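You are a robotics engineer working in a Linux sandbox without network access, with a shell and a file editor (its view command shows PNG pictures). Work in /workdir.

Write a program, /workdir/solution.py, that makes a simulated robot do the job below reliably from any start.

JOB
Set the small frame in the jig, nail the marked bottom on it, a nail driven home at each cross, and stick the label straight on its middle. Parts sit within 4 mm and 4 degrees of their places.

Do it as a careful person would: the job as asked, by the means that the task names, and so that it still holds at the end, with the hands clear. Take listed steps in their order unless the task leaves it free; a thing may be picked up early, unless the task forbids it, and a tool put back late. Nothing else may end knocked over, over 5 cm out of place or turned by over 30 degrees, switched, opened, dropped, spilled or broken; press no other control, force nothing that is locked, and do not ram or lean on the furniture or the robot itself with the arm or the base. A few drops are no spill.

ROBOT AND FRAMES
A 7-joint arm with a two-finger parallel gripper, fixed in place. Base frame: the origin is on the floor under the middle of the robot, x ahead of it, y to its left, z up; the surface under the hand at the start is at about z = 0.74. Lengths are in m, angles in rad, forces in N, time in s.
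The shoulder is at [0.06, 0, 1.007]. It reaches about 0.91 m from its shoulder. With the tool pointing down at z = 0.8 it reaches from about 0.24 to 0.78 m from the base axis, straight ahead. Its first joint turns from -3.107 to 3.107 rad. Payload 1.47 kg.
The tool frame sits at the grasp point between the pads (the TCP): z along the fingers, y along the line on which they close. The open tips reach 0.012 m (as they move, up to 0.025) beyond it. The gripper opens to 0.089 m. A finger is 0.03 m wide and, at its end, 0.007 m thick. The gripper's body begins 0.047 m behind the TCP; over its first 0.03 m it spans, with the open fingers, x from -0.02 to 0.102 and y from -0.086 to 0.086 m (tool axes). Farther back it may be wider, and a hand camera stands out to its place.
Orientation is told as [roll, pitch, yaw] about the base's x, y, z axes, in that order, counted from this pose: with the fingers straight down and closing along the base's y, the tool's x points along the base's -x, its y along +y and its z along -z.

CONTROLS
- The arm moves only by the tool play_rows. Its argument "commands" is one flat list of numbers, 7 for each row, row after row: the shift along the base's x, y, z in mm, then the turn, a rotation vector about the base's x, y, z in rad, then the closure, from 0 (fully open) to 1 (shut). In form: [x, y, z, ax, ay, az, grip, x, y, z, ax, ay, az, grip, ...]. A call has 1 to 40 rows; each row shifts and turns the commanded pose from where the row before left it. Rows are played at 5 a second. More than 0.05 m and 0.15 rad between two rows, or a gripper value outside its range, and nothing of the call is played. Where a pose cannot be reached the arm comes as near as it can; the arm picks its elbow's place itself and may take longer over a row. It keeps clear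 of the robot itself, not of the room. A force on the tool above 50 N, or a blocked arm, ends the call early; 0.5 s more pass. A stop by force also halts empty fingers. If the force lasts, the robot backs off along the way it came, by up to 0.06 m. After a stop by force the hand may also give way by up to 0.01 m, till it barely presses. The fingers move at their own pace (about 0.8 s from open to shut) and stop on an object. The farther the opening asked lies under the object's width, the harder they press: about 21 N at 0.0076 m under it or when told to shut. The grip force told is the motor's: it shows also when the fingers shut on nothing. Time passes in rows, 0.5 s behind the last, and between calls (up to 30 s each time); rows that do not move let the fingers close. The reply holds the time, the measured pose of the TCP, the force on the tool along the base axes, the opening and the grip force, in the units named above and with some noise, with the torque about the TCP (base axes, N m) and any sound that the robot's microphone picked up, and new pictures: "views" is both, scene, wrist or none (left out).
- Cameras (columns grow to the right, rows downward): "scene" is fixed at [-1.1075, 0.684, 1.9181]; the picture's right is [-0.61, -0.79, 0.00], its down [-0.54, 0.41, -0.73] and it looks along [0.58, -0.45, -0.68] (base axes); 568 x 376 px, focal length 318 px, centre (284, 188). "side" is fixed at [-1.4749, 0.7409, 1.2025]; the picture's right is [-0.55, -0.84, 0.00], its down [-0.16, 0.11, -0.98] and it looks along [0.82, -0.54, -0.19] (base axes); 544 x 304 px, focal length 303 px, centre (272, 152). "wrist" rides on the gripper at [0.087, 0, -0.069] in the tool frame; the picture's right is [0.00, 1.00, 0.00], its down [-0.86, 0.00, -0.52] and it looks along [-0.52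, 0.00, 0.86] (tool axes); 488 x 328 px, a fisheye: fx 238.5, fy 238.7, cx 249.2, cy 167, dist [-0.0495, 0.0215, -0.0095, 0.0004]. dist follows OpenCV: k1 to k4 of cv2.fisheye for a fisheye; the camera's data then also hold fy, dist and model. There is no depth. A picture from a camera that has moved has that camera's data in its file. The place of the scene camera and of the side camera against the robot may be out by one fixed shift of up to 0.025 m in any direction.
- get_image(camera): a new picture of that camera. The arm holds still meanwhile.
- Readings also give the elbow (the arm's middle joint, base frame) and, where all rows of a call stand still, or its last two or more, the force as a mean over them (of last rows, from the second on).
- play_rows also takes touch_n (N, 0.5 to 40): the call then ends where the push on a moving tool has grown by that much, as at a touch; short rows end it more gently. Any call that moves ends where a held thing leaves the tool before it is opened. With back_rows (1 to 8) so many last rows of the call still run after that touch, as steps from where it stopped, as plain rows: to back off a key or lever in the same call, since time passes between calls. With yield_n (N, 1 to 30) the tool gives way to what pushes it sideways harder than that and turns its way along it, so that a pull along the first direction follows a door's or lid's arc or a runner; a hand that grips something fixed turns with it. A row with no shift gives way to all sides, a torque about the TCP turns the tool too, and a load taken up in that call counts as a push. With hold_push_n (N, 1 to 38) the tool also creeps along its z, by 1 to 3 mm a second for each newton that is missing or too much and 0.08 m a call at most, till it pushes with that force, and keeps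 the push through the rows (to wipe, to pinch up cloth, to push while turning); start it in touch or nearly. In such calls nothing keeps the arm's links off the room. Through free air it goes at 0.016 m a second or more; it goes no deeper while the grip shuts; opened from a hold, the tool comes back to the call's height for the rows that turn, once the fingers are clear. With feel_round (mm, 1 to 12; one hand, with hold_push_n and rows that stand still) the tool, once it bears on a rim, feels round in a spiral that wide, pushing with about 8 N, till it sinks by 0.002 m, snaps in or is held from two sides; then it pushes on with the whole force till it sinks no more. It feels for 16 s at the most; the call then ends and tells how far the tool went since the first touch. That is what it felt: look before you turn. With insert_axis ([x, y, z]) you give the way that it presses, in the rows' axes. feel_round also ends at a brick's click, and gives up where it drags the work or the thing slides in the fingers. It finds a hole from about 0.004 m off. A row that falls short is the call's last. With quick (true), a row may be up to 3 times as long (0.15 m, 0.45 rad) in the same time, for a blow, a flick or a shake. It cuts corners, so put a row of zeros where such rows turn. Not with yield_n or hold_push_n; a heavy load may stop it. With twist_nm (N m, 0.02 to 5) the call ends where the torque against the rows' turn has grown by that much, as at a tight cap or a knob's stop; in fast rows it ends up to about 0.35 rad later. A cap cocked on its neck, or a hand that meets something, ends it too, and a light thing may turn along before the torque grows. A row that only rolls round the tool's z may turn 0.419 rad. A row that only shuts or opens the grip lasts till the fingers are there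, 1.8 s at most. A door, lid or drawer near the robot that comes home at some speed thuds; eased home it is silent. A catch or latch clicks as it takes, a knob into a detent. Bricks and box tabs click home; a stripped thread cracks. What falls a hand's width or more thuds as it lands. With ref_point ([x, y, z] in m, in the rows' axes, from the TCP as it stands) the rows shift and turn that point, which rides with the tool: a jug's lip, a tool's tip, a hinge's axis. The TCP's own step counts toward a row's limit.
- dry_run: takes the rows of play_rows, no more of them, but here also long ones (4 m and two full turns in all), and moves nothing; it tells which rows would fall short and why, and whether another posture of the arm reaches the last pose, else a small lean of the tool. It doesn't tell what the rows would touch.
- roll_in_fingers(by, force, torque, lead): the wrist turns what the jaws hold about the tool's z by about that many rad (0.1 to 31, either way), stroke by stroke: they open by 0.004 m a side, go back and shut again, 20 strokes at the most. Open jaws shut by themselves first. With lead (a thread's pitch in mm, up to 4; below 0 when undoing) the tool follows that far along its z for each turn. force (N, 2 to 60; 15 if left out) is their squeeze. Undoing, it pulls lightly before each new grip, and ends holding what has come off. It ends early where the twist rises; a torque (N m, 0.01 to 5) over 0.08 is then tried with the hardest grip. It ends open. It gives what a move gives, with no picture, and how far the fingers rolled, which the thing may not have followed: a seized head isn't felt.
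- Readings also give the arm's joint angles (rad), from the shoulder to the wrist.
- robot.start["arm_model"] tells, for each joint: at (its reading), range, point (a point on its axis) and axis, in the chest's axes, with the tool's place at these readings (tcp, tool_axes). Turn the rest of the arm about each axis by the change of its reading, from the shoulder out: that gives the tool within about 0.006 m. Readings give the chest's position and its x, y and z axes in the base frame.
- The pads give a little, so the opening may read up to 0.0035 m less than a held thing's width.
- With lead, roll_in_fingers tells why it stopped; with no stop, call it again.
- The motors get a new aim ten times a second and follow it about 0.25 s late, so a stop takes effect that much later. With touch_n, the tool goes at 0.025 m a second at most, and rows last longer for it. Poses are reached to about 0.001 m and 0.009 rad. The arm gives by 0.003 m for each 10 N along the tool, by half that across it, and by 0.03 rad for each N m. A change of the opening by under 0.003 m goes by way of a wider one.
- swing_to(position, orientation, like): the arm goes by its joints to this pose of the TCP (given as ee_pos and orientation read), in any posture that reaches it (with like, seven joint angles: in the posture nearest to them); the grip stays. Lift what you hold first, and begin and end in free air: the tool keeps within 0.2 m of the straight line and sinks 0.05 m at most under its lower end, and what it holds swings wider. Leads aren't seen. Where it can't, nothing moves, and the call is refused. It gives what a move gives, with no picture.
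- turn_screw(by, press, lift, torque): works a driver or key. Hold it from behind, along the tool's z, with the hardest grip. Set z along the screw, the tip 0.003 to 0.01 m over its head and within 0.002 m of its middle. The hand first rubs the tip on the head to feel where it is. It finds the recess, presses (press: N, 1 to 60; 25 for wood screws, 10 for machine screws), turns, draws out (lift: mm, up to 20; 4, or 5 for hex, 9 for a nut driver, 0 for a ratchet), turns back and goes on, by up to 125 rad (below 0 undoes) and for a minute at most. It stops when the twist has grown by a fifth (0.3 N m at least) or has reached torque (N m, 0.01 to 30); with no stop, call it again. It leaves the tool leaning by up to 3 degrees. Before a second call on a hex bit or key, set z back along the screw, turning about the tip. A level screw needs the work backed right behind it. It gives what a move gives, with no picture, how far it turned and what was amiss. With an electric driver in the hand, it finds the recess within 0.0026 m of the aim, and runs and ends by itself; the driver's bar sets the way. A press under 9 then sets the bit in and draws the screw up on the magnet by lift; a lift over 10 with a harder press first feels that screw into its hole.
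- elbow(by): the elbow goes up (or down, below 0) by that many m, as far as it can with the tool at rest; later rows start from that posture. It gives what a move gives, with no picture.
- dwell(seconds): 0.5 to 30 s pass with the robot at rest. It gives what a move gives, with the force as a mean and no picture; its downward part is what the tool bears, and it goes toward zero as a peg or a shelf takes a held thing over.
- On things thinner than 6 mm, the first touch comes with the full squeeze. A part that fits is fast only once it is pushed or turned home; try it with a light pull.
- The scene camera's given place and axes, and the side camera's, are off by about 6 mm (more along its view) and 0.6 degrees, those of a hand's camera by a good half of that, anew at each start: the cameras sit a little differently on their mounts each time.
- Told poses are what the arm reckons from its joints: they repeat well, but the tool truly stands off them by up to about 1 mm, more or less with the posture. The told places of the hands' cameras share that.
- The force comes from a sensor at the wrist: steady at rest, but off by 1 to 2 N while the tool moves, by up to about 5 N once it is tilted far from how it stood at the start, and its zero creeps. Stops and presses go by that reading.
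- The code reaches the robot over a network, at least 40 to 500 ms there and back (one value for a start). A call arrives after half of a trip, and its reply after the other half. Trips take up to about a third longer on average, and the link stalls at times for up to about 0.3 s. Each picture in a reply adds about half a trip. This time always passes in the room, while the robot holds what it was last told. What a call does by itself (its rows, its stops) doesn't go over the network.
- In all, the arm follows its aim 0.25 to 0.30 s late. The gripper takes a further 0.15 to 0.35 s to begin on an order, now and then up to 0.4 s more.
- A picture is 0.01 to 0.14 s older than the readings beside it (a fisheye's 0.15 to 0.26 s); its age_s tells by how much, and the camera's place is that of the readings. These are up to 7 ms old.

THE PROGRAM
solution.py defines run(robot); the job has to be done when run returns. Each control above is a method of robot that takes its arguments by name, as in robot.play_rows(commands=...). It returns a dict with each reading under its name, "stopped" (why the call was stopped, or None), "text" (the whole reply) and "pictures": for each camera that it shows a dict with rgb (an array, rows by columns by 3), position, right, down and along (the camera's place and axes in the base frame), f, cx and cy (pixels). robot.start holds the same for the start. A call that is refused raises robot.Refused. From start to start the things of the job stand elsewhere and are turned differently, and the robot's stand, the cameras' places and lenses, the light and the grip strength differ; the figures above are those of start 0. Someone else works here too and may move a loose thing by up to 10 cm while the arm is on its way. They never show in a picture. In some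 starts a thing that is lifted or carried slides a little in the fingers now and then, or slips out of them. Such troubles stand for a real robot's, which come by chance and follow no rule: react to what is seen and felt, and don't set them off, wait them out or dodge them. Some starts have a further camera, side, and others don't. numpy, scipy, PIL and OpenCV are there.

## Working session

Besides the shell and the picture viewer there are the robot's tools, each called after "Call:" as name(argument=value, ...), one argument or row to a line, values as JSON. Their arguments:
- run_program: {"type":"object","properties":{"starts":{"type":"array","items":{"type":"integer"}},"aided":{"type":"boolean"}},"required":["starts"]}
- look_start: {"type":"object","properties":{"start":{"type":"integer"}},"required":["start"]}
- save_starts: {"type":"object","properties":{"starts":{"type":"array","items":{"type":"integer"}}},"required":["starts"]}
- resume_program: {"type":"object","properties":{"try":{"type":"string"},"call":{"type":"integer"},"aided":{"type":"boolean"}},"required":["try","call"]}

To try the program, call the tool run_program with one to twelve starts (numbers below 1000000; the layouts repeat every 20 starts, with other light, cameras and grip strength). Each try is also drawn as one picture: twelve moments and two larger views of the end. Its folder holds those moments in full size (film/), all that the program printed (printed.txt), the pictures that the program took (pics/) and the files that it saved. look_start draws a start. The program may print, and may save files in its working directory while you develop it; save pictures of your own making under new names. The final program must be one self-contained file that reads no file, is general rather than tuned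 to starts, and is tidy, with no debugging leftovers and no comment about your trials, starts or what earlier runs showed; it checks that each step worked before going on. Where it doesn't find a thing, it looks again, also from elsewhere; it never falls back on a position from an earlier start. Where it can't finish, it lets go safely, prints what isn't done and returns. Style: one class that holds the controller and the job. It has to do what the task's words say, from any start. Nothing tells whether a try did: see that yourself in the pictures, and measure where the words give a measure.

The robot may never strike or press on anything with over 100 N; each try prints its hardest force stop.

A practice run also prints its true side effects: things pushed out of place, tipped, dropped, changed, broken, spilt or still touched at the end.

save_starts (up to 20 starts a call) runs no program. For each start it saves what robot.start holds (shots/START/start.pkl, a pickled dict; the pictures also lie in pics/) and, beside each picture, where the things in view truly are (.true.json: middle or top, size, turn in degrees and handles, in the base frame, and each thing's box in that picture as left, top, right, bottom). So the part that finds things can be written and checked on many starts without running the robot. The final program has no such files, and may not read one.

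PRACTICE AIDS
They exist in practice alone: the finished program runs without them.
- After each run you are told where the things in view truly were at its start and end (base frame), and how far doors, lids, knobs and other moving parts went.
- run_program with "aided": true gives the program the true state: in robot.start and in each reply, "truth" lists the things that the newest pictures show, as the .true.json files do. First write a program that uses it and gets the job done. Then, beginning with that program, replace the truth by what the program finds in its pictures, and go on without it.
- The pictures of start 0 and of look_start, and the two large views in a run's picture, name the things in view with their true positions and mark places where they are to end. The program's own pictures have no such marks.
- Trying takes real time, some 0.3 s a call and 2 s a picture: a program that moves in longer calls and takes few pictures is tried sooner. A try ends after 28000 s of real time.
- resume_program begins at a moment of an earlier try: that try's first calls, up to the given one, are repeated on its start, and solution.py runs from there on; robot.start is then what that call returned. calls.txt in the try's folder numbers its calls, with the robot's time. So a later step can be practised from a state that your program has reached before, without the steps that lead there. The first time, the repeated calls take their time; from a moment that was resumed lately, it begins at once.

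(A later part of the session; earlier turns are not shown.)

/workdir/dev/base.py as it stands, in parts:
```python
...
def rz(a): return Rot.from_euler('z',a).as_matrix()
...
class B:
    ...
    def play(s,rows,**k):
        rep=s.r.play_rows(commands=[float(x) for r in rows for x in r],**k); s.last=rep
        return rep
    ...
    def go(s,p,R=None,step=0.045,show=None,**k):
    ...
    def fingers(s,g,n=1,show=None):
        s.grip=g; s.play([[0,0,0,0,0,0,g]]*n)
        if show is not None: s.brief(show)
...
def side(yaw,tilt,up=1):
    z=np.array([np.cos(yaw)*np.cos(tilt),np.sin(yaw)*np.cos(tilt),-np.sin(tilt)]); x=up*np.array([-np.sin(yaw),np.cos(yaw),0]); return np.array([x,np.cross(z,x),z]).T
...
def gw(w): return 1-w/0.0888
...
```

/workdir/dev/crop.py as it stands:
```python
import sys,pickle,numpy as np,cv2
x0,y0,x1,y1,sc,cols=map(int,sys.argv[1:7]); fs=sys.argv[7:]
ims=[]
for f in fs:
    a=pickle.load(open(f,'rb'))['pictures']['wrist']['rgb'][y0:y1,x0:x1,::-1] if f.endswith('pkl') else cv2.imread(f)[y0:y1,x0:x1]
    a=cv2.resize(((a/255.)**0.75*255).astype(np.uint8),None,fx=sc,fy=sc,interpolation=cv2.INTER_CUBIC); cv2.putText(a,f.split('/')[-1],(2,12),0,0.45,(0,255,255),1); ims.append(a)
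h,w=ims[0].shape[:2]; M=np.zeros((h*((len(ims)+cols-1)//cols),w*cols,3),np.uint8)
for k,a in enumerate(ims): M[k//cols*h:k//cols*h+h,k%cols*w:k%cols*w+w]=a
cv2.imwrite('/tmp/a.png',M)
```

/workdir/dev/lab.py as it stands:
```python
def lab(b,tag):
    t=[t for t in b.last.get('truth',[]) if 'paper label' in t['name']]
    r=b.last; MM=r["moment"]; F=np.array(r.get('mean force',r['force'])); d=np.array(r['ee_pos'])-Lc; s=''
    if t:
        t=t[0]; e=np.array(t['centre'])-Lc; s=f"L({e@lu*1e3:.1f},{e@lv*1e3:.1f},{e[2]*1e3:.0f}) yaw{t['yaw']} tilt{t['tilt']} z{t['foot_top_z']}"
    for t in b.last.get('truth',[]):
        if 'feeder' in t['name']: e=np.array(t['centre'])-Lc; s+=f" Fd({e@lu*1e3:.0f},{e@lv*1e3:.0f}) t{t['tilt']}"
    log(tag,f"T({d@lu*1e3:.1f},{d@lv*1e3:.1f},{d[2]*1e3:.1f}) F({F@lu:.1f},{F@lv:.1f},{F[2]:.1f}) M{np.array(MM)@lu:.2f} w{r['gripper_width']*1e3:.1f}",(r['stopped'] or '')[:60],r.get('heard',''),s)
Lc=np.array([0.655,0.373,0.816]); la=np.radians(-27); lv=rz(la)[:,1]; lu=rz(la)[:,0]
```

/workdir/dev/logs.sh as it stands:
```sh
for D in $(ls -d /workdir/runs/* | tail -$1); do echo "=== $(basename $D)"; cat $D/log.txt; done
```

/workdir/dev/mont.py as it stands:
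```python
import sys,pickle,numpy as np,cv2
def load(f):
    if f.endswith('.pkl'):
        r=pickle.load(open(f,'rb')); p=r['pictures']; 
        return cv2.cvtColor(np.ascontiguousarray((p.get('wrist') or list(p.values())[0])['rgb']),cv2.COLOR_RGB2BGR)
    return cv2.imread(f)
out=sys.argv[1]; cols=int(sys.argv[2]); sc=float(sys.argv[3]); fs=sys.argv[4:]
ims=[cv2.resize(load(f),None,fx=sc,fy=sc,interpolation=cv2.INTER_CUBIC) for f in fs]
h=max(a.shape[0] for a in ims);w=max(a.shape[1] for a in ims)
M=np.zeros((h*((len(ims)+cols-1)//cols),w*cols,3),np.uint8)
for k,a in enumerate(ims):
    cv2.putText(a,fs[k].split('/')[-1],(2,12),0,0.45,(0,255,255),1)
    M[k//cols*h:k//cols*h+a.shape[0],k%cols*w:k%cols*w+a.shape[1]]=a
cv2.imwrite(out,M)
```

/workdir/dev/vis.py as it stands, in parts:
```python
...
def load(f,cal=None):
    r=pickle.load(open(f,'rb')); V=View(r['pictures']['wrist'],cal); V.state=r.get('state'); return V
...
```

```bash
cd /workdir; bash dev/logs.sh 1 | sed 's/yaw-27.0//'; tail -3 runs/050_start20/calls.txt; python3 dev/mont.py /tmp/a.png 2 1.6 $(ls runs/050_start20/pics/*wrist.png | tail -5 | head -4)
```

```text
=== 050_start20
in t87.7 T(-0.4,-39.8,12.1) F(-0.7,0.3,0.1) M-0.06 w20.1   L(0.0,0.0,0)  tilt0 z[0.815, 0.816] Fd(0,53) t0
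shut t91.1 T(-0.3,-39.9,11.8) F(-0.5,-0.0,0.2) M-0.08 w0.3   L(-0.5,0.9,4)  tilt0 z[0.815, 0.824] Fd(0,53) t0
turned t97.6 T(0.0,-23.7,28.7) F(-0.5,-2.3,-0.5) M-0.05 w0.3   L(0.4,5.8,9)  tilt0 z[0.815, 0.834] Fd(0,53) t0
d10.0 t100.8 T(0.2,-23.7,28.7) F(0.1,-0.3,-2.5) M-0.05 w0.3   L(0.4,5.8,9)  tilt0 z[0.815, 0.834] Fd(0,53) t0
d11.0 t103.8 T(0.1,-23.7,28.8) F(2.5,0.9,-4.8) M-0.05 w0.3   L(0.4,5.8,9)  tilt0 z[0.815, 0.834] Fd(0,53) t0
d12.0 t106.8 T(0.0,-23.9,28.8) F(2.4,2.2,-6.5) M0.01 w0.3   L(0.4,5.8,9)  tilt0 z[0.815, 0.834] Fd(0,53) t0
d12.0 t113.3 T(-0.0,-23.9,29.1) F(1.2,2.2,-7.0) M-0.02 w0.3   L(0.4,5.8,9)  tilt0 z[0.815, 0.834] Fd(0,53) t0
d12.0 t119.7 T(0.2,-24.2,29.2) F(-0.3,1.8,-6.8) M-0.02 w0.3   L(0.4,5.8,9)  tilt0 z[0.815, 0.834] Fd(0,53) t0
d12.0 t126.1 T(0.3,-24.3,29.4) F(0.3,1.8,-6.5) M-0.12 w0.3   L(0.4,5.8,9)  tilt0 z[0.815, 0.834] Fd(0,53) t0
d12.0 t132.6 T(0.2,-24.4,29.5) F(-0.5,1.3,-6.0) M-0.12 w0.3   L(0.4,5.8,9)  tilt0 z[0.815, 0.834] Fd(0,53) t0
d13.0 t135.6 T(0.2,-24.5,29.6) F(0.4,3.0,-7.3) M-0.08 w0.3   L(0.4,5.8,9)  tilt0 z[0.815, 0.834] Fd(0,53) t0
d13.0 t142.2 T(0.1,-24.4,30.0) F(0.0,2.2,-7.5) M0.01 w0.3   L(0.4,5.8,9)  tilt0 z[0.815, 0.835] Fd(0,53) t0
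d13.0 t148.6 T(0.1,-25.4,32.3) F(-0.3,0.0,-0.8) M0.06 w0.3   L(-0.0,4.5,10)  tilt8 z[0.815, 0.837] Fd(0,53) t0
d14.0 t151.6 T(0.1,-25.2,33.6) F(-0.3,0.1,0.3) M-0.03 w0.3   L(-0.0,4.5,11)  tilt11 z[0.815, 0.838] Fd(0,53) t0
d15.0 t154.6 T(0.1,-26.4,34.5) F(-0.5,-0.1,0.2) M-0.01 w0.3   L(0.4,3.6,11)  tilt14 z[0.815, 0.839] Fd(0,53) t0
d16.0 t157.7 T(0.2,-26.4,34.5) F(-0.3,-0.1,0.3) M-0.02 w0.3   L(0.4,3.6,11)  tilt14 z[0.815, 0.839] Fd(0,53) t0
up t161.3 T(0.1,-56.8,102.0) F(0.1,-0.1,0.1) M0.02 w0.3   L(0.2,-29.1,72)  tilt27 z[0.869, 0.907] Fd(0,53) t0
up t166.0 T(0.1,-56.8,102.0) F(-0.0,-0.2,0.2) M0.04 w0.3   L(-0.2,-30.4,69)  tilt38 z[0.863, 0.906] Fd(0,53) t0
over t170.4 T(-358.2,-65.7,113.0) F(-0.0,-0.4,0.2) M-0.01 w0.3   L(-352.5,-48.3,73) yaw-45.0 tilt67 z[0.861, 0.917] Fd(0,53) t0
92 170.4 s play_rows
93 170.5 s get_image
94 170.6 s get_image
```

View /tmp/a.png

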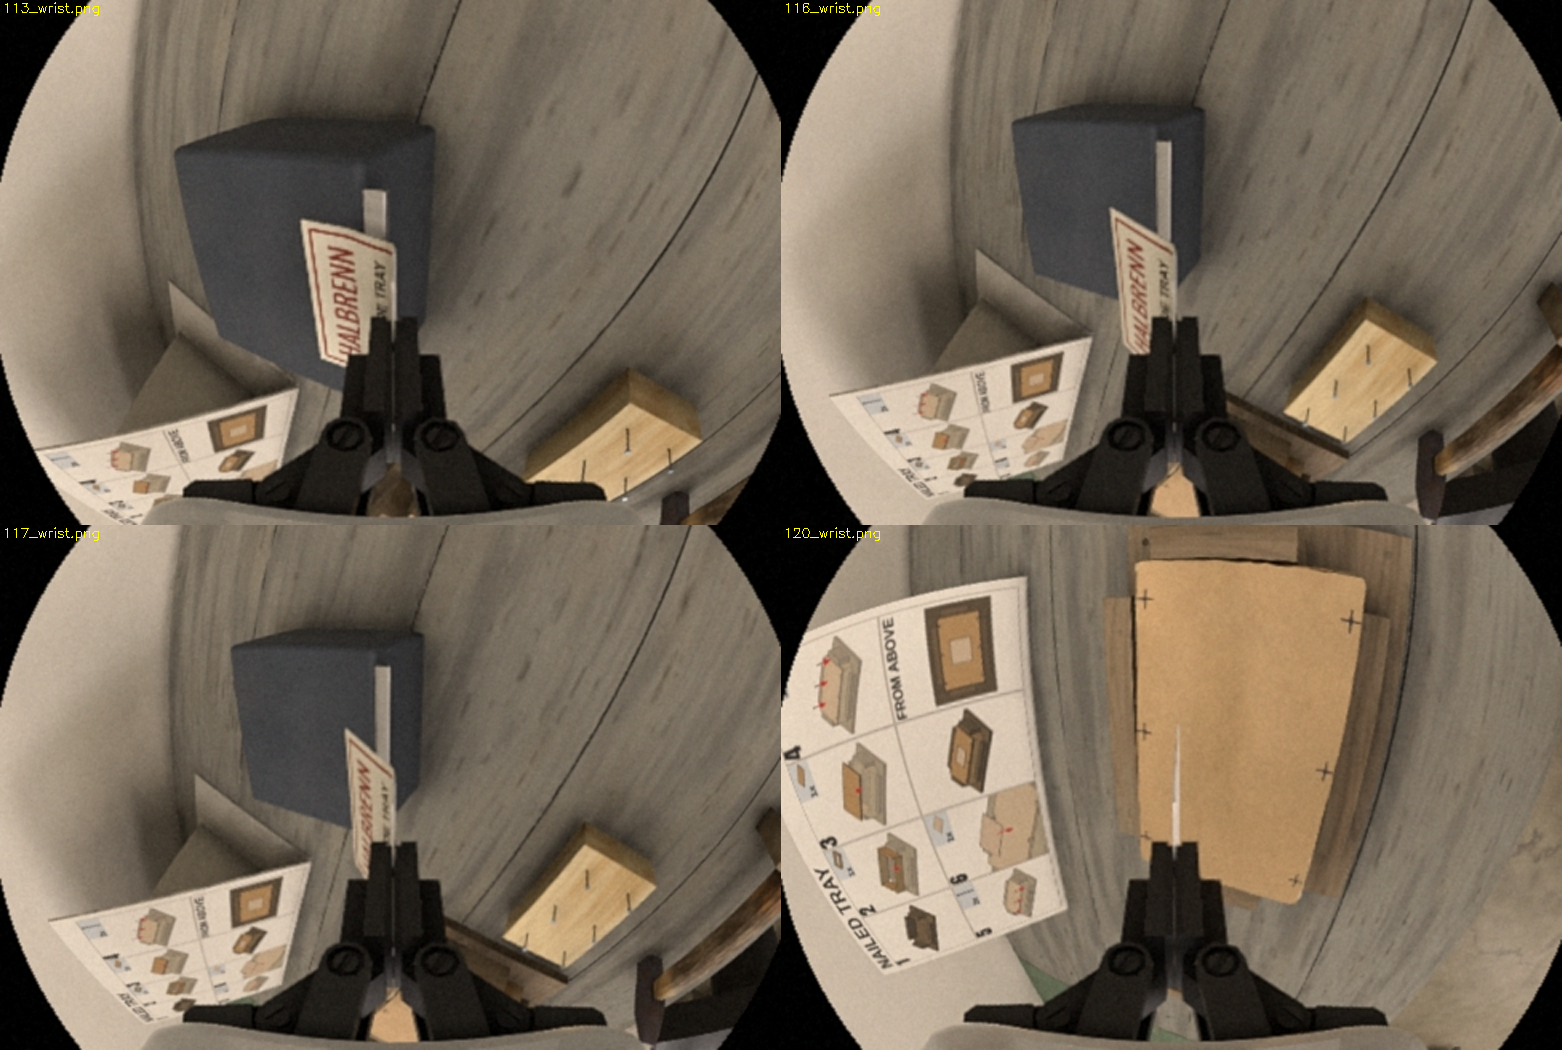

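```bash
cd /workdir; cat > dev/labtest2.py <<'EOF'
Lc=np.array([0.323,0.493,0.804]); la=np.radians(-46.5); lv=rz(la)[:,1]; lu=rz(la)[:,0]
def run(robot):
    b=B(robot,None); b.brief=lambda *a:None; b.grip=1
    def rest(tag,n=4): b.play([[0,0,0,0,0,0,b.grip]]*n,views='wrist'); lab(b,f'{tag} t{b.last["time_s"]}')
    T=1.15; R=side(la+np.pi/2,T,-1); d=0.0105
    E=Lc+lv*0.030
    def pose(ph,up=0): return E-0.04*(lv*np.cos(ph)-Z*np.sin(ph))+Z*up-R[:,2]*(0.0232+d)
    b.go(pose(T,0.006),R,step=0.01); rest('above',10)
    for ph in (1.15,0.9,0.6,0.3,0.1):
        b.go(pose(ph),R,step=0.003); rest(f'ph{ph}')
    b.go(pose(0,-0.004),R,step=0.001,touch_n=3); rest('touch',10)
    b.fingers(gw(0.006),3); rest('open6')
    b.fingers(gw(0.010),3); rest('open10')
    p=b.p.copy()
    for s in (0.004,0.008,0.012,0.02,0.04):
        b.go(p-R[:,2]*s,R,step=0.002); rest(f'back{s}')
    rest('wait',30)
EOF
(cat dev/base.py dev/lab.py dev/labtest2.py) > solution.py; python3 -m py_compile solution.py
```

```text
(no output)
```

Call:
resume_program(
  try="050_start20",
  call=94,
  aided=true,
)

```text
start 20: the program ran to its end; ended at 221 s after 29 calls; force stops 0; side effects: none; picture: runs/051_start20/film.png
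truly, at the start (base frame, m): small frame middle [0.034, 0.636, 0.763], turned -62.0 degrees; marked bottom middle [0.154, 0.748, 0.788], turned -45.0 degrees; paper label middle [0.655, 0.373, 0.816], turned -27.0 degrees; peen hammer middle [0.436, 0.17, 0.788], turned -45.0 degrees
truly, at the end (base frame, m): small frame middle [0.324, 0.494, 0.775], turned -45.0 degrees; marked bottom middle [0.322, 0.492, 0.801], turned -47.0 degrees; wire nail middle [0.464, 0.346, 0.774], turned -45.0 degrees; paper label middle [0.323, 0.493, 0.805], turned -47.0 degrees; peen hammer middle [0.436, 0.17, 0.788], turned -45.0 degrees; leaflet middle [0.48, 0.782, 0.873], turned -48.0 degrees; label feeder middle [0.679, 0.42, 0.777], turned -27.0 degrees
```

```bash
cd /workdir; bash dev/logs.sh 1 | sed 's/Fd.*//'; python3 dev/crop.py 150 50 350 250 2 4 $(ls runs/051_start20/pics/*wrist.png | tail -15 | head -15)
```

```text
=== 051_start20
above t175.1 T(0.1,0.7,73.0) F(-0.1,-0.4,0.3) M0.04 w0.3   L(0.1,24.8,37) yaw-47.0 tilt48 z[0.817, 0.865] 
ph1.15 t177.7 T(-0.0,1.1,67.0) F(-0.3,-0.6,0.4) M0.04 w0.3   L(-0.6,24.0,30) yaw-47.0 tilt51 z[0.809, 0.859] 
ph0.9 t180.5 T(0.3,-8.0,61.9) F(0.2,-0.1,0.2) M-0.01 w0.3   L(-0.4,14.1,25) yaw-47.0 tilt52 z[0.804, 0.854] 
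ph0.6 t183.3 T(-0.1,-16.2,53.2) F(-0.0,-0.0,0.3) M-0.02 w0.3   L(-0.3,9.9,21) yaw-47.0 tilt42 z[0.804, 0.845] 
ph0.3 t186.2 T(0.5,-20.7,42.2) F(-0.0,-0.2,0.8) M-0.07 w0.3   L(-0.2,8.5,15) yaw-47.0 tilt28 z[0.804, 0.834] 
ph0.1 t188.8 T(-0.0,-23.4,34.8) F(0.0,-0.5,0.5) M0.04 w0.3   L(-0.2,7.1,11) yaw-47.0 tilt12 z[0.804, 0.827] 
touch t193.5 T(-0.1,-23.2,30.3) F(-0.2,-0.3,0.1) M-0.01 w0.3   L(-0.2,7.1,9) yaw-47.0 tilt0 z[0.804, 0.823] 
open6 t196.6 T(-0.0,-23.3,30.3) F(-0.2,-0.3,0.1) M0.04 w5.3   L(-0.1,5.7,9) yaw-47.0 tilt0 z[0.804, 0.822] 
open10 t199.6 T(-0.0,-23.3,30.3) F(-0.2,-0.2,-0.0) M-0.01 w9.9   L(-0.1,4.2,8) yaw-47.0 tilt0 z[0.804, 0.821] 
back0.004 t202.1 T(0.4,-24.5,34.1) F(-0.6,-0.1,0.1) M-0.01 w9.9   L(-0.1,4.2,9) yaw-47.0 tilt0 z[0.804, 0.821] 
back0.008 t204.5 T(0.8,-26.2,37.3) F(0.2,-0.6,0.1) M0.06 w9.9   L(-0.1,4.2,9) yaw-47.0 tilt0 z[0.804, 0.821] 
back0.012 t207.0 T(0.2,-28.3,41.1) F(-0.0,-0.2,0.2) M0.04 w9.9   L(0.0,0.0,1) yaw-47.0 tilt0 z[0.804, 0.805] 
back0.02 t209.8 T(0.4,-31.8,47.7) F(-0.2,-0.7,0.3) M0.06 w9.9   L(0.0,0.0,1) yaw-47.0 tilt0 z[0.804, 0.805] 
back0.04 t214.0 T(0.9,-39.2,67.2) F(-0.1,0.2,0.1) M-0.06 w9.9   L(0.0,0.0,1) yaw-47.0 tilt0 z[0.804, 0.805] 
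wait t220.7 T(0.9,-39.2,67.2) F(-0.2,-0.1,0.1) M0.04 w9.9   L(0.0,0.0,1) yaw-47.0 tilt0 z[0.804, 0.805] 
```

View /tmp/a.png

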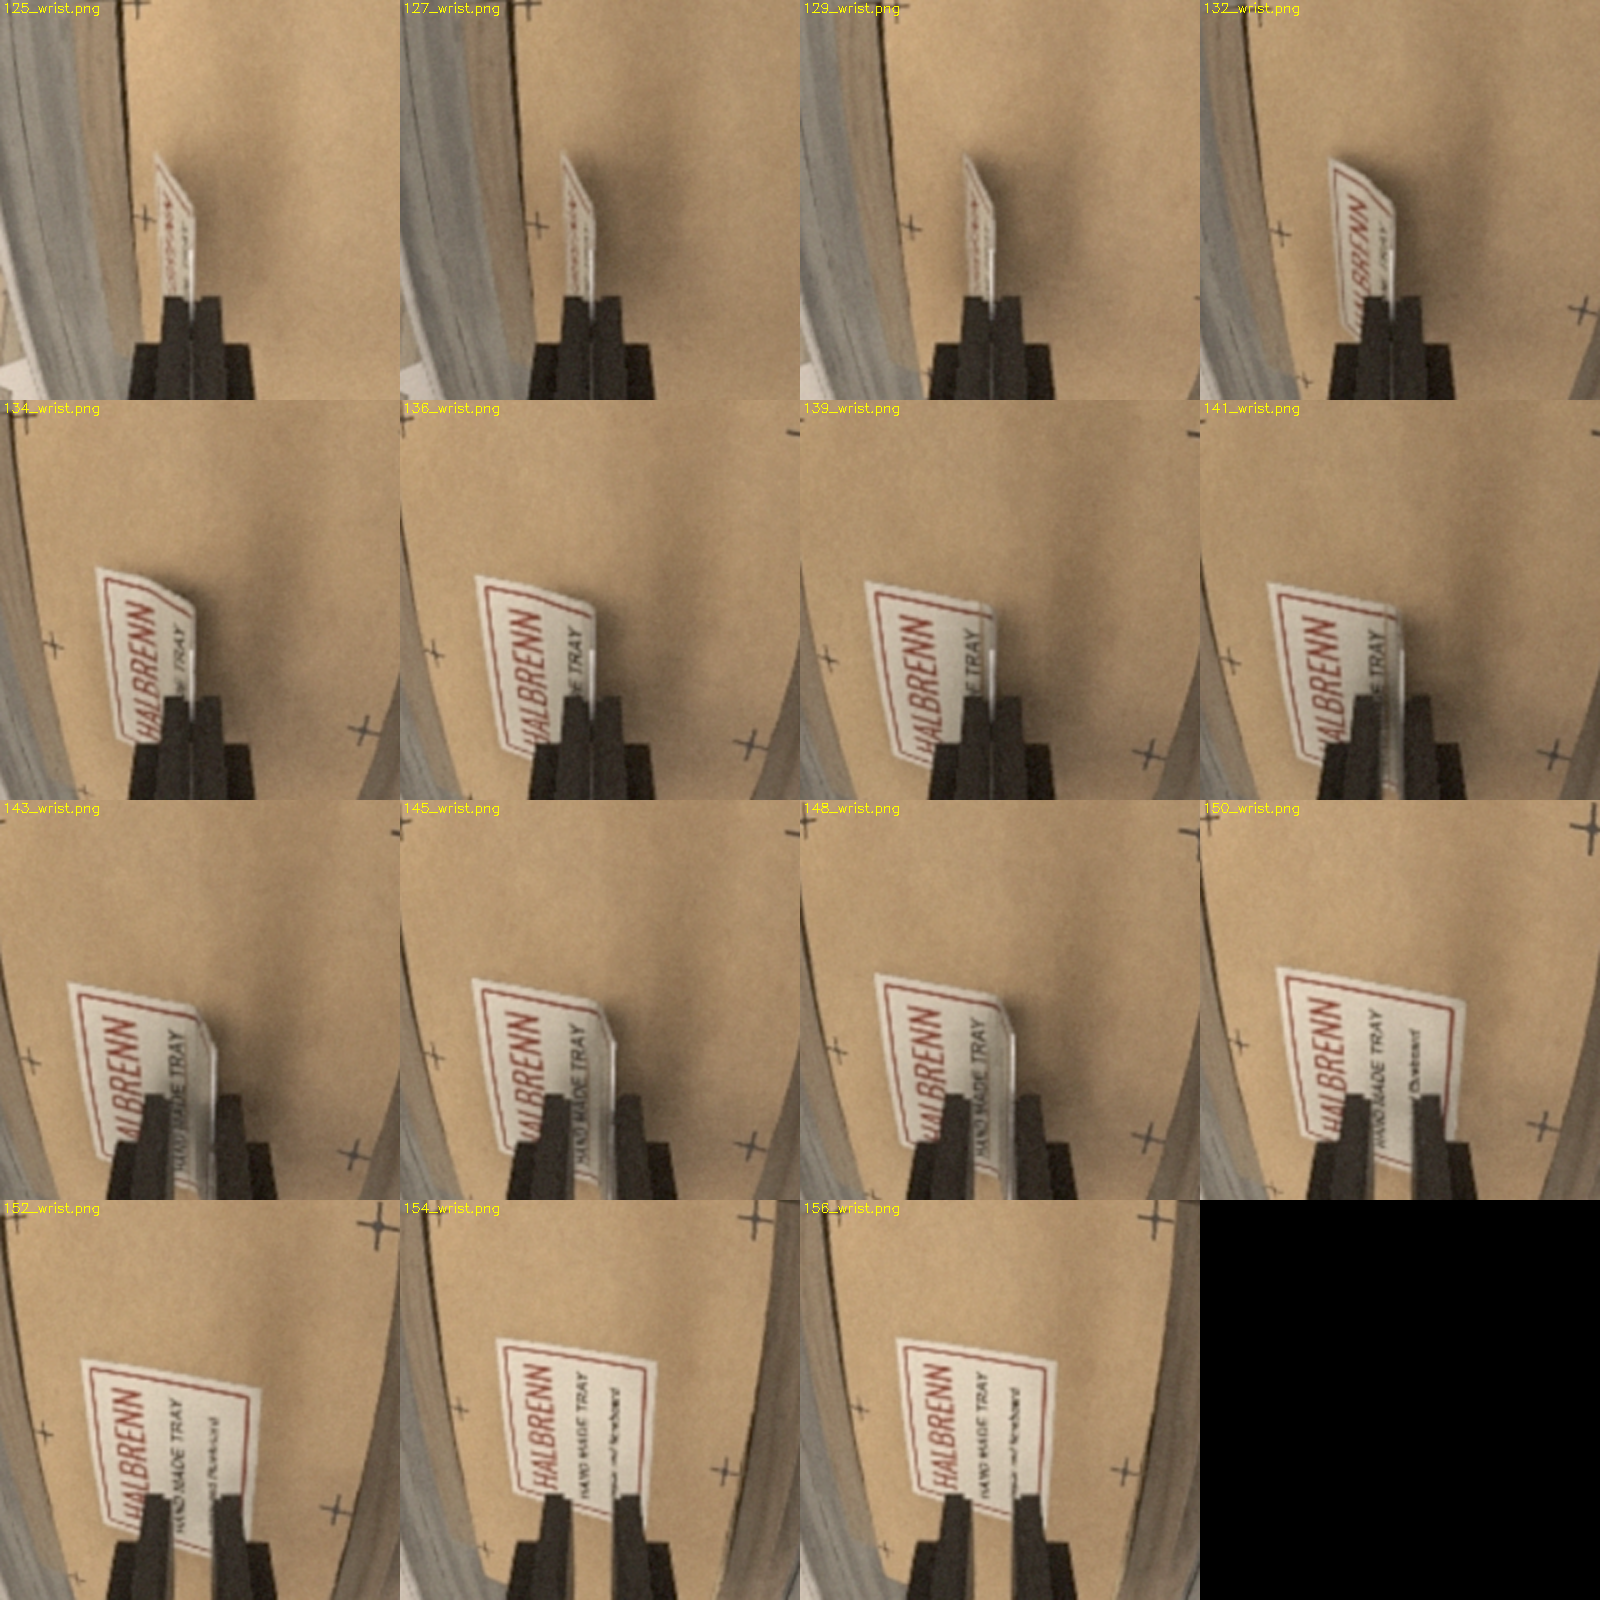

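```bash
cd /workdir; cat dev/vis.py dev/edges.py dev/ortho.py; python3 -c "
import numpy as np,pickle
print(np.load('dev/cal0.npy'))
s=pickle.load(open('shots/3/start.pkl','rb'));print(s.keys());print({k:(v if k!='rgb' else v.shape) for k,v in s['pictures']['wrist'].items()})"; sed -n '/^def run/,$p' runs/003_start0/solution.py
```

```text
import numpy as np, cv2, pickle
from scipy.spatial.transform import Rotation as Rot
from scipy.optimize import least_squares
np.set_printoptions(precision=4,suppress=True,linewidth=160)
class View:
    def __init__(s,pic,cal=None):
        s.pic=pic; s.rgb=pic['rgb']; A=np.array([pic['right'],pic['down'],pic['along']]).T
        U,_,Vt=np.linalg.svd(A); s.R0=U@Vt; s.p0=np.array(pic['position'],float)
        s.k=np.array(pic['dist']) if 'dist' in pic else None
        s.set(np.zeros(6) if cal is None else cal)
    def set(s,cal):
        pic=s.pic
        s.p=s.p0+s.R0@cal[:3]; s.R=s.R0@Rot.from_rotvec(cal[3:6]).as_matrix()
        s.f=np.array([pic['f'],pic.get('fy',pic['f'])]); s.c=np.array([pic['cx'],pic['cy']])-0.5
        if len(cal)>6: s.f=s.f*(1+cal[6]); s.c=s.c+cal[7:9]*100
        if len(cal)>9: s.k=np.array(pic['dist'])+[cal[9],0,0,0]
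        return s
    def proj(s,P):
        X=(np.asarray(P)-s.p)@s.R
        if s.k is None: return X[...,:2]/X[...,2:]*s.f+s.c
        r=np.hypot(X[...,0],X[...,1])+1e-12; t=np.arctan2(r,X[...,2]); t=np.minimum(t,1.5); t2=t*t
        d=t*(1+t2*(s.k[0]+t2*(s.k[1]+t2*(s.k[2]+t2*s.k[3]))))
        return X[...,:2]*(d/r)[...,None]*s.f+s.c
    def ray(s,px):
        m=(np.asarray(px,float)-s.c)/s.f
        if s.k is None:
            X=np.concatenate([m,np.ones_like(m[...,:1])],-1); X/=np.linalg.norm(X,axis=-1,keepdims=True)
        else:
            d=np.linalg.norm(m,axis=-1)+1e-12; t=d.copy()
            for _ in range(8):
                t2=t*t; t=d/(1+t2*(s.k[0]+t2*(s.k[1]+t2*(s.k[2]+t2*s.k[3]))))
            X=np.concatenate([m*(np.sin(t)/d)[...,None],np.cos(t)[...,None]],-1)
        return X@s.R.T
    def hit(s,px,z):
        d=s.ray(px); return s.p+d*((z-s.p[2])/d[...,2])[...,None]
    def sample(s,P,img=None,interp=cv2.INTER_CUBIC):
        px=s.proj(P).astype(np.float32)
        return cv2.remap(s.rgb if img is None else img,px[...,0],px[...,1],interp)
    def mask(s):
        h,w=s.rgb.shape[:2]; m=np.zeros((h,w),np.uint8)
        cv2.circle(m,(int(s.c[0]),int(s.c[1])),236,255,-1)
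        m[:3]=0; m[:,:3]=0; m[:,-3:]=0
        cv2.fillPoly(m,[np.array([[30,h],[85,255],[135,190],[175,190],[192,240],[175,290],[320,290],[318,240],[332,190],[375,190],[420,255],[475,h]])],0)
        return m
def grid(O,u,v,ur,vr,res):
    a=np.arange(ur[0],ur[1],res); b=np.arange(vr[1],vr[0],-res)
    return O+a[None,:,None]*u+b[:,None,None]*v
def load(f,cal=None):
    r=pickle.load(open(f,'rb')); V=View(r['pictures']['wrist'],cal); V.state=r.get('state'); return V
def matches(views,O,u,v,ur,vr,z,search,res=0.001,half=10):
    G=grid(np.array([O[0],O[1],z]),u,v,ur,vr,res); ims=[];ms=[]
    for V in views:
        g=cv2.cvtColor(V.rgb,cv2.COLOR_RGB2GRAY).astype(np.float32); g=np.log(g+10)
        o=V.sample(G,g); m=V.sample(G,V.mask(),cv2.INTER_NEAREST)>0
        d=G-V.p; dist=np.linalg.norm(d,axis=-1); m&=(dist*dist/(V.p[2]-z)/238<0.0026)
        o=cv2.GaussianBlur(o,(0,0),1.0)-cv2.GaussianBlur(o,(0,0),5)
        m=cv2.erode(m.astype(np.uint8),np.ones((2*half+5,)*2,np.uint8),borderValue=0,borderType=cv2.BORDER_CONSTANT)
        k=half+search+1; m[:k]=0;m[-k:]=0;m[:,:k]=0;m[:,-k:]=0
        ims.append(o); ms.append(m)
    out=[]
    for i,V in enumerate(views):
        pts=cv2.goodFeaturesToTrack(ims[i],300,0.001,12,mask=ms[i],blockSize=9)
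        if pts is None: continue
        for x,y in pts[:,0].astype(int):
            T=ims[i][y-half:y+half+1,x-half:x+half+1]
            for j in range(i+1,len(views)):
                if not ms[j][y,x]: continue
                k=half+search
                C=cv2.matchTemplate(ims[j][y-k:y+k+1,x-k:x+k+1],T,cv2.TM_CCOEFF_NORMED)
                _,c,_,(a,b)=cv2.minMaxLoc(C)
                if c<0.75 or min(a,b)==0 or max(a,b)==2*search: continue
                g=np.array([C[b,a+1]-C[b,a-1],C[b+1,a]-C[b-1,a]])/2
                hxy=(C[b+1,a+1]+C[b-1,a-1]-C[b+1,a-1]-C[b-1,a+1])/4
                H=-np.array([[C[b,a+1]+C[b,a-1]-2*c,hxy],[hxy,C[b+1,a]+C[b-1,a]-2*c]])
                if np.linalg.eigvalsh(H)[0]<0.02: continue
                d=np.linalg.solve(H,g)+[a-search,b-search]
                out.append([i,j,*V.proj(G[y,x]),*views[j].proj(G[y,x]+res*(d[0]*u-d[1]*v))])
    return np.array(out)
def calibrate(views,M,x0,scale,intr=False):
    I=M[:,0].astype(int); J=M[:,1].astype(int)
    def f(x):
        A=np.zeros((len(M),3));Bb=A.copy()
        for k,V in enumerate(views):
            V.set(x[1:]); A[I==k]=V.hit(M[I==k,2:4],x[0]); Bb[J==k]=V.hit(M[J==k,4:6],x[0])
        return ((A-Bb)[:,:2]*1000).ravel()
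    r=least_squares(f,x0,loss='cauchy',f_scale=scale,x_scale=0.001)
    e=np.linalg.norm(f(r.x).reshape(-1,2),axis=1)
    return r.x,e
from ortho import *
from scipy.ndimage import map_coordinates
def rz(a): return Rot.from_euler('z',a).as_matrix()
def box_edges(boxes,counts=None,step=0.004,foot=True):
    """boxes: (x0,x1,y0,y1,z0,z1)"""
    P=[];T=[];C=[];k=0
    for b in boxes:
        b=np.array(b).reshape(3,2)
        for ax in range(3):
            o=[i for i in range(3) if i!=ax]
            for i in range(2):
                for j in range(2):
                    L=b[ax,1]-b[ax,0]
                    n=counts[k] if counts is not None else int(abs(L)/step); k+=1; C.append(n)
                    if ax<2 and j==0 and not foot: continue
                    p=np.zeros((n,3)); p[:,ax]=b[ax,0]+L*(np.arange(n)+0.5)/max(n,1); p[:,o[0]]=b[o[0],i]; p[:,o[1]]=b[o[1],j]
                    P.append(p); T.append(np.tile(np.eye(3)[ax],(n,1)))
    return np.vstack(P),np.vstack(T),C
def visible(P,eye,boxes):
    d=eye-P; d[np.abs(d)<1e-9]=1e-9; vis=np.ones(len(P),bool)
    for b in boxes:
        b=np.array(b).reshape(3,2); t0=(b[:,0]+2e-4-P)/d; t1=(b[:,1]-2e-4-P)/d
        vis&=~(np.maximum(np.minimum(t0,t1).max(1),0)<np.maximum(t0,t1).min(1))
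    return vis
def find_edges(V,P,T,reach):
    if not hasattr(V,'lg'): V.lg=cv2.GaussianBlur(np.log(V.rgb.astype(np.float32)+12),(0,0),0.6); V.m=V.mask()
    a=V.proj(P); t=V.proj(P+T*0.001)-a; L=np.linalg.norm(t,axis=1); t/=L[:,None]+1e-9; n=t[:,::-1]*[1,-1]
    s=np.arange(-reach-0.5,reach+0.51,0.25)
    prof=0
    for off in (-1,0,1):
        q=(a[:,None]+n[:,None]*s[None,:,None]+t[:,None]*off).astype(np.float32)
        prof=prof+cv2.remap(V.lg,q[...,0],q[...,1],cv2.INTER_CUBIC)/3
    g=np.linalg.norm(prof[:,4:]-prof[:,:-4],axis=2); s=s[2:-2]
    k=np.argmax(g*np.exp(-(s/reach)**2*0.5),axis=1); ii=np.arange(len(k))
    ok=(k>0)&(k<len(s)-1)&(cv2.remap(V.m,q[...,0],q[...,1],cv2.INTER_NEAREST).min(1)>0)&(L>0.25)
    k=np.clip(k,1,len(s)-2); g0,g1,g2=g[ii,k-1],g[ii,k],g[ii,k+1]
    d=s[k]+0.25*np.clip(0.5*(g0-g2)/np.minimum(g0+g2-2*g1,-1e-6),-1,1)
    return a+n*d[:,None],n,np.where(ok,g1,0)
def fit(views,model,x0,reaches=(4,3,2,1.5),foot=True,gmin=0.06,step=0.003):
    """model(x)->(boxes,R,t)"""
    x=np.array(x0,float); counts=box_edges(model(x)[0],step=step)[2]
    for reach in reaches:
        boxes,R,t=model(x); P,T,_=box_edges(boxes,counts,foot=foot); obs=[]
        for V in views:
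            idx=np.flatnonzero(visible(P,(V.p-t)@R,boxes))
            q,n,g=find_edges(V,P[idx]@R.T+t,T[idx]@R.T,reach); k=g>gmin
            obs.append((idx[k],q[k],n[k],np.minimum(g[k],0.25)/0.25))
        def f(x):
            boxes,R,t=model(x); P=box_edges(boxes,counts,foot=foot)[0]@R.T+t
            return np.concatenate([((V.proj(P[i])-q)*n).sum(1)*w for V,(i,q,n,w) in zip(views,obs)]+[(x-x0)*20])
        r=least_squares(f,x,loss='cauchy',f_scale=0.3,x_scale=0.001,max_nfev=20); x=r.x
    return x,np.median(np.abs(r.fun))
def draw(V,boxes,R,t,sc=3,im=None,col=(0,255,0)):
    if im is None: im=cv2.resize(V.rgb[...,::-1],None,fx=sc,fy=sc,interpolation=cv2.INTER_CUBIC); im=np.clip(im*1.4,0,255).astype(np.uint8)
    P,T,_=box_edges(boxes,step=0.002); k=visible(P,(V.p-t)@R,boxes)
    for x,y in (V.proj(P[k]@R.T+t)+0.5)*sc-0.5:
        if 0<x<im.shape[1]-1 and 0<y<im.shape[0]-1: im[int(round(y)),int(round(x))]=col
    return im
from vis import *
def ortho(V,O,u,v,ur,vr,res,step=0.01,gain=1.0,tag=''):
    G=grid(O,u,v,ur,vr,res); im=np.clip(V.sample(G)[...,::-1]*gain,0,255).astype(np.uint8).copy()
    for k in range(int(np.ceil(ur[0]/step)),int(ur[1]/step)+1):
        x=int(round((k*step-ur[0])/res))
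        cv2.line(im,(x,0),(x,6),(0,255,255),1)
        if k%2==0: cv2.putText(im,f'{k*step*1000:.0f}',(x-10,18),0,0.33,(0,255,255),1)
        for j in range(int(np.ceil(vr[0]/step)),int(vr[1]/step)+1):
            y=int(round((vr[1]-j*step)/res))
            if 0<=y<im.shape[0] and 0<=x<im.shape[1]: im[y,x]=(255,255,0)
    for j in range(int(np.ceil(vr[0]/step)),int(vr[1]/step)+1):
        y=int(round((vr[1]-j*step)/res)); cv2.line(im,(0,y),(6,y),(0,255,255),1)
        if j%2==0: cv2.putText(im,f'{j*step*1000:.0f}',(8,y+4),0,0.33,(0,255,255),1)
    cv2.putText(im,tag,(40,im.shape[0]-8),0,0.5,(0,255,0),1)
    return im
def tile(ims,cols):
    h=max(a.shape[0] for a in ims);w=max(a.shape[1] for a in ims)
    M=np.zeros((h*((len(ims)+cols-1)//cols),w*cols,3),np.uint8)
    for k,a in enumerate(ims): M[k//cols*h:k//cols*h+a.shape[0],k%cols*w:k%cols*w+a.shape[1]]=a
    return M
[ 7.39237381e-01 -3.09940675e-03  1.32027966e-03 -3.60978754e-03
  2.39576501e-04 -1.92369077e-03 -1.10770414e-03]
dict_keys(['stopped', 'text', 'time_s', 'ee_pos', 'orientation', 'force', 'moment', 'gripper_width', 'finger_force', 'joint angles', 'elbow', 'chest position', 'chest axes', 'pictures', 'arm_model'])
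{'position': array([0.014 , 0.3802, 1.0814]), 'right': array([-9.0e-04,  1.0e+00, -1.6e-03]), 'down': array([0.8554, 0.0016, 0.518 ]), 'along': array([ 0.518 , -0.001 , -0.8554]), 'f': 238.5, 'cx': 249.2, 'cy': 167.0, 'fy': 238.7, 'dist': array([-0.0495,  0.0215, -0.0095,  0.0004]), 'model': 'fisheye', 'age_s': 0.192, 'rgb': (328, 488, 3)}
def run(robot):
    b=B(robot)
    T={t['name']:t for t in robot.start['truth']}
    a=np.radians(T['marked bottom']['yaw']); u=np.array([np.cos(a),np.sin(a),0]); v=np.array([-np.sin(a),np.cos(a),0]); O=np.array(T['marked bottom']['centre']); O[2]=0
    def W(uu,vv,z): return O+uu*u+vv*v+np.array([0,0,z])
    out=a+np.pi/2+np.pi
    def pose(target,dist,yaw,pitch):
        R=rz(out+yaw)@ry(pitch)@R0
        along=R@np.array([-0.52,0,0.86]); along/=np.linalg.norm(along)
        return target-along*dist-R@np.array([0.087,0,-0.069]),R
    def look(name,target,dist,yaw,pitch):
        p,R=pose(target,dist,yaw,pitch)
        if np.linalg.norm(p-b.p)>0.1 and min(p[2],b.p[2])<0.92:
            b.go([b.p[0],b.p[1],max(b.p[2],0.93)])
            b.go([p[0],p[1],max(p[2],0.93)],R)
        b.go(p,R); b.fingers(b.grip,2,show=name)
        b.pic(name)
    p,R=pose(W(0.3,-0.08,0.76),0.40,0,0.2)
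    b.swing(p,R,b.natural(p,R)); print(b.last['text'])
    J=W(0.3,-0.06,0.77)
    look('v00',J,0.40,0,0.2)
    look('v01',J,0.27,0,0.45)
    look('v02',J,0.27,1.2,0.2)
    look('v03',J,0.27,2.2,0.0)
    look('v04',J,0.25,0,0)
    look('v05',J,0.27,-1.2,0.2)
    look('v06',J,0.27,-2.2,0.0)
    N=W(0.545,-0.06,0.78)
    look('v07',N,0.18,-1.57,0.0)
    look('v08',N,0.18,0,0.3)
    look('v09',N,0.18,0,-0.3)
    look('v10',N,0.18,1.57,0.0)
    H=W(0.608,-0.21,0.79)
    look('v11',H,0.22,1.57,0.0)
    look('v12',H,0.22,0,0.54)
    look('v13',H,0.22,0,-0.45)
    look('v14',H,0.24,-1.57,-0.2)
    L=np.array(T['paper label']['centre'])
    look('v15',L,0.18,-1.57,0.0)
    look('v16',L,0.18,0.3,0.4)
    look('v17',L,0.18,1.57,0.0)
    look('v18',W(0,0,0.79),0.25,1.57,0)
    look('v19',W(0,0,0.79),0.25,0,0.45)
    look('v20',W(0,0,0.79),0.25,-1.57,-0.1)
    look('v21',W(0,-0.16,0.78),0.25,0,0.45)
    b.fingers(1.0,2,'closed'); b.pic('v22')
    b.fingers(0.5,2,'half'); b.pic('v23')
```

```bash
cd /workdir; python3 dev/mont.py /tmp/a.png 4 0.8 $(for i in 0 1 2 3 4 5 7 8 9 11 12 14 15 17 18 19; do echo shots/$i/pics/000_wrist.png; done)
```

```text
(no output)
```

View /tmp/a.png

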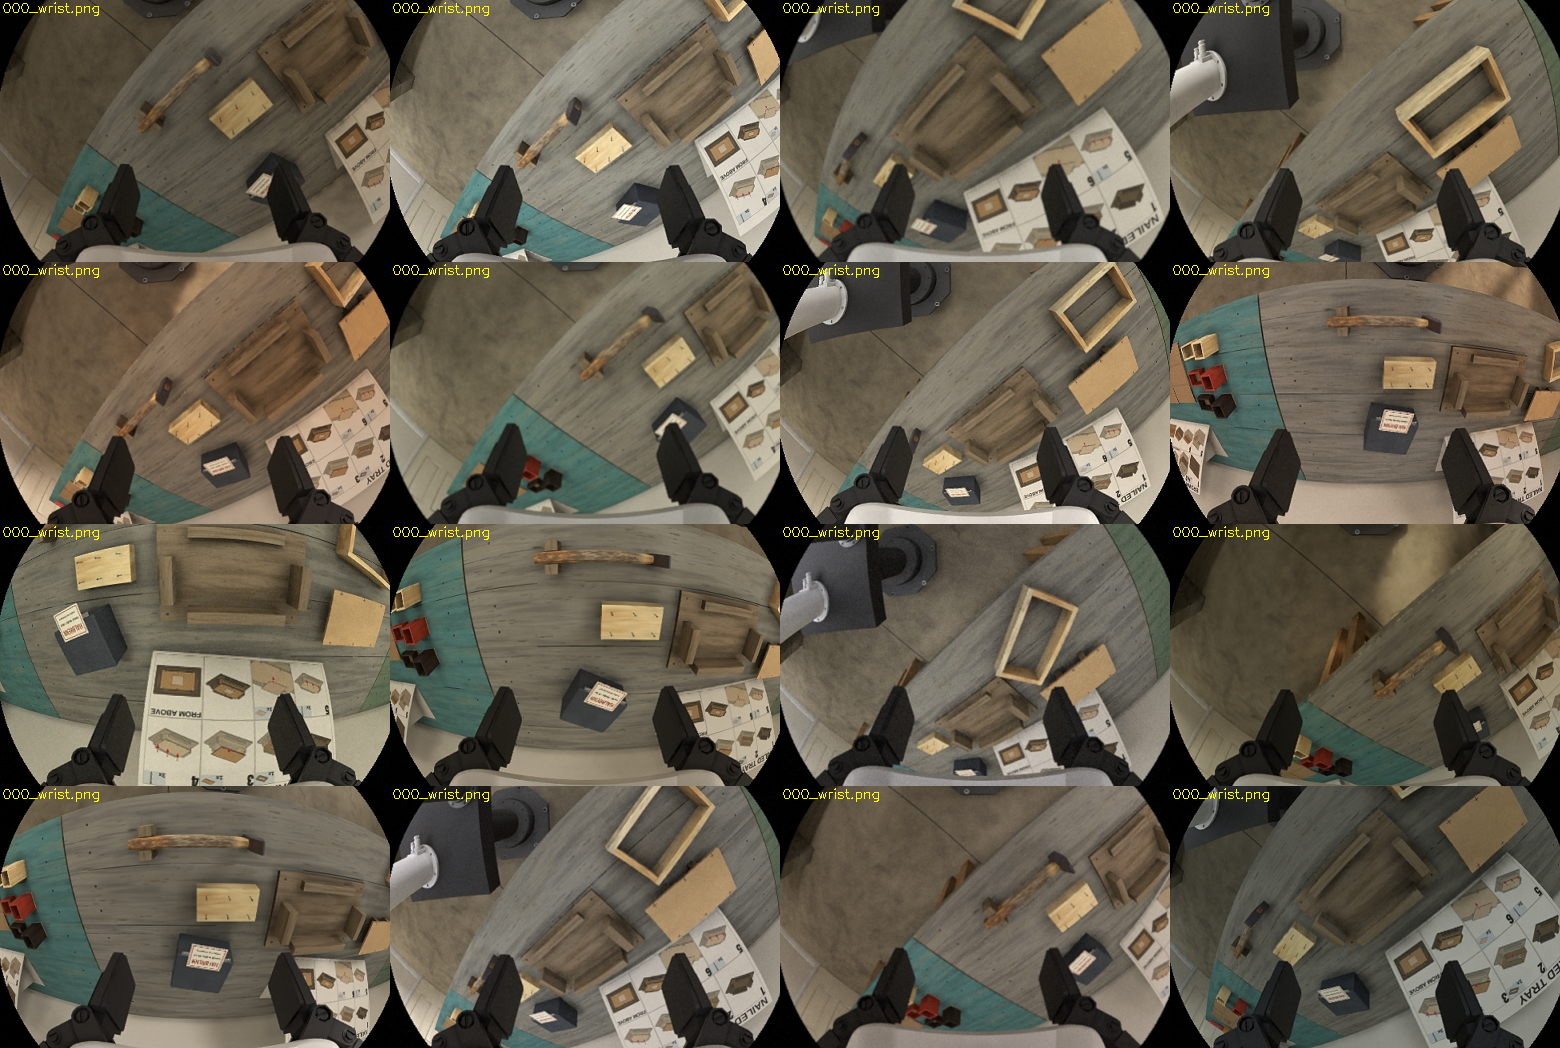

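```bash
cd /workdir; ls runs/042_start440/pics/*wrist.png | wc -l; python3 dev/crop.py 219 160 279 300 5 6 $(ls runs/042_start440/pics/*wrist.png | tail -n +4 | head -12); sed -n '/^def run/,$p' runs/039_start20/solution.py | head -50
```

```text
20
def run(robot):
    b=B(robot); b.brief=lambda *a:None; b.truth=lambda *a:None
    still=[[0,0,0,0,0,0,1]]*2
    R=down(a+np.pi/2)
    for (i,j),(mode,Fh) in zip([(0,1),(1,1),(-1,1),(0,-1),(1,-1),(-1,-1)],[('side',12.3),('press',12.3),('side',9),('press',12.3)]):
        L=0.006; off=-R[:,2]*(0.0232-L); log('---',mode,Fh)
        N=W(0.5448+0.042*i,-0.0853+0.02*j,0.7866)+off
        b.grip=gw(0.012)
        b.go(N+Z*0.06,R); b.go(N-R[:,2]*0.02,R); b.fine(N,R)
        b.fingers(1,3)
        b.go(b.p+Z*0.015,step=0.01); b.go(N+Z*0.07)
        C=Jg(0.082*i,0.0023+0.0545*j-0.002*j,0.804+0.0256)+off
        b.go(C+Z*0.03); b.go(C+Z*0.004,views='wrist'); 
        t=near(b,C)
        if t is None: log('lost'); continue
        gap=t['foot_top_z'][0]-0.804; C=C+Z*(b.last['ee_pos'][2]-C[2]-gap)
        b.fine(C+Z*0.001); rad=np.array([C[0]-0.06,C[1],0]); rad/=np.linalg.norm(rad)
        b.play([[0,0,-1,0,0,0,1]]+[[*(-rad*0.45)[:2],-1.6,0,0,0,1]]*4+still)
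        def to(F,g=1):
            d=(F-b.last.get('mean force',b.last['force'])[2])/1.45
            b.play([[*(-rad*0.14*d)[:2],-d/2,0,0,0,g]]*2+[[0,0,0,0,0,0,g]]*2)
        for k in range(10):
            to(min(12.5,b.last['mean force'][2]+1.2))
            if near(b,C)['foot_top_z'][0]<0.8025: break
        log('bit',st(b,C),ns(b,C))
        for k in range(4):
            to(Fh); b.last=b.r.dwell(seconds=10); log('hold',st(b,C),ns(b,C))
        if mode=='side':
            for k in range(8):
                b.play([[*(u*0.8)[:2],0,0,0,0,1]]+still); log('side',st(b,C),ns(b,C))
        b.sync(); b.fingers(gw(0.012),2);  b.sync(); b.go(C+Z*0.03); log('rel',ns(b,C))
        if mode=='press':
            t=near(b,C); b.fingers(1,1); P=np.array([*t['centre'][:2],t['foot_top_z'][1]+0.0232])+u*0.003; b.go(P+Z*0.005); b.fine(P+Z*0.001)
            b.play([[0,0,-1,0,0,0,1]]*2+still)
            for F in (8,14,20,26,32,38,44):
                to(F); b.last=b.r.dwell(seconds=2); log('press',st(b,P),ns(b,C))
            b.last=b.r.dwell(seconds=10); log('press',st(b,P),ns(b,C))
            to(20); to(2); b.sync(); b.go(b.p+Z*0.06); b.sync(); log('rel',ns(b,C))
```

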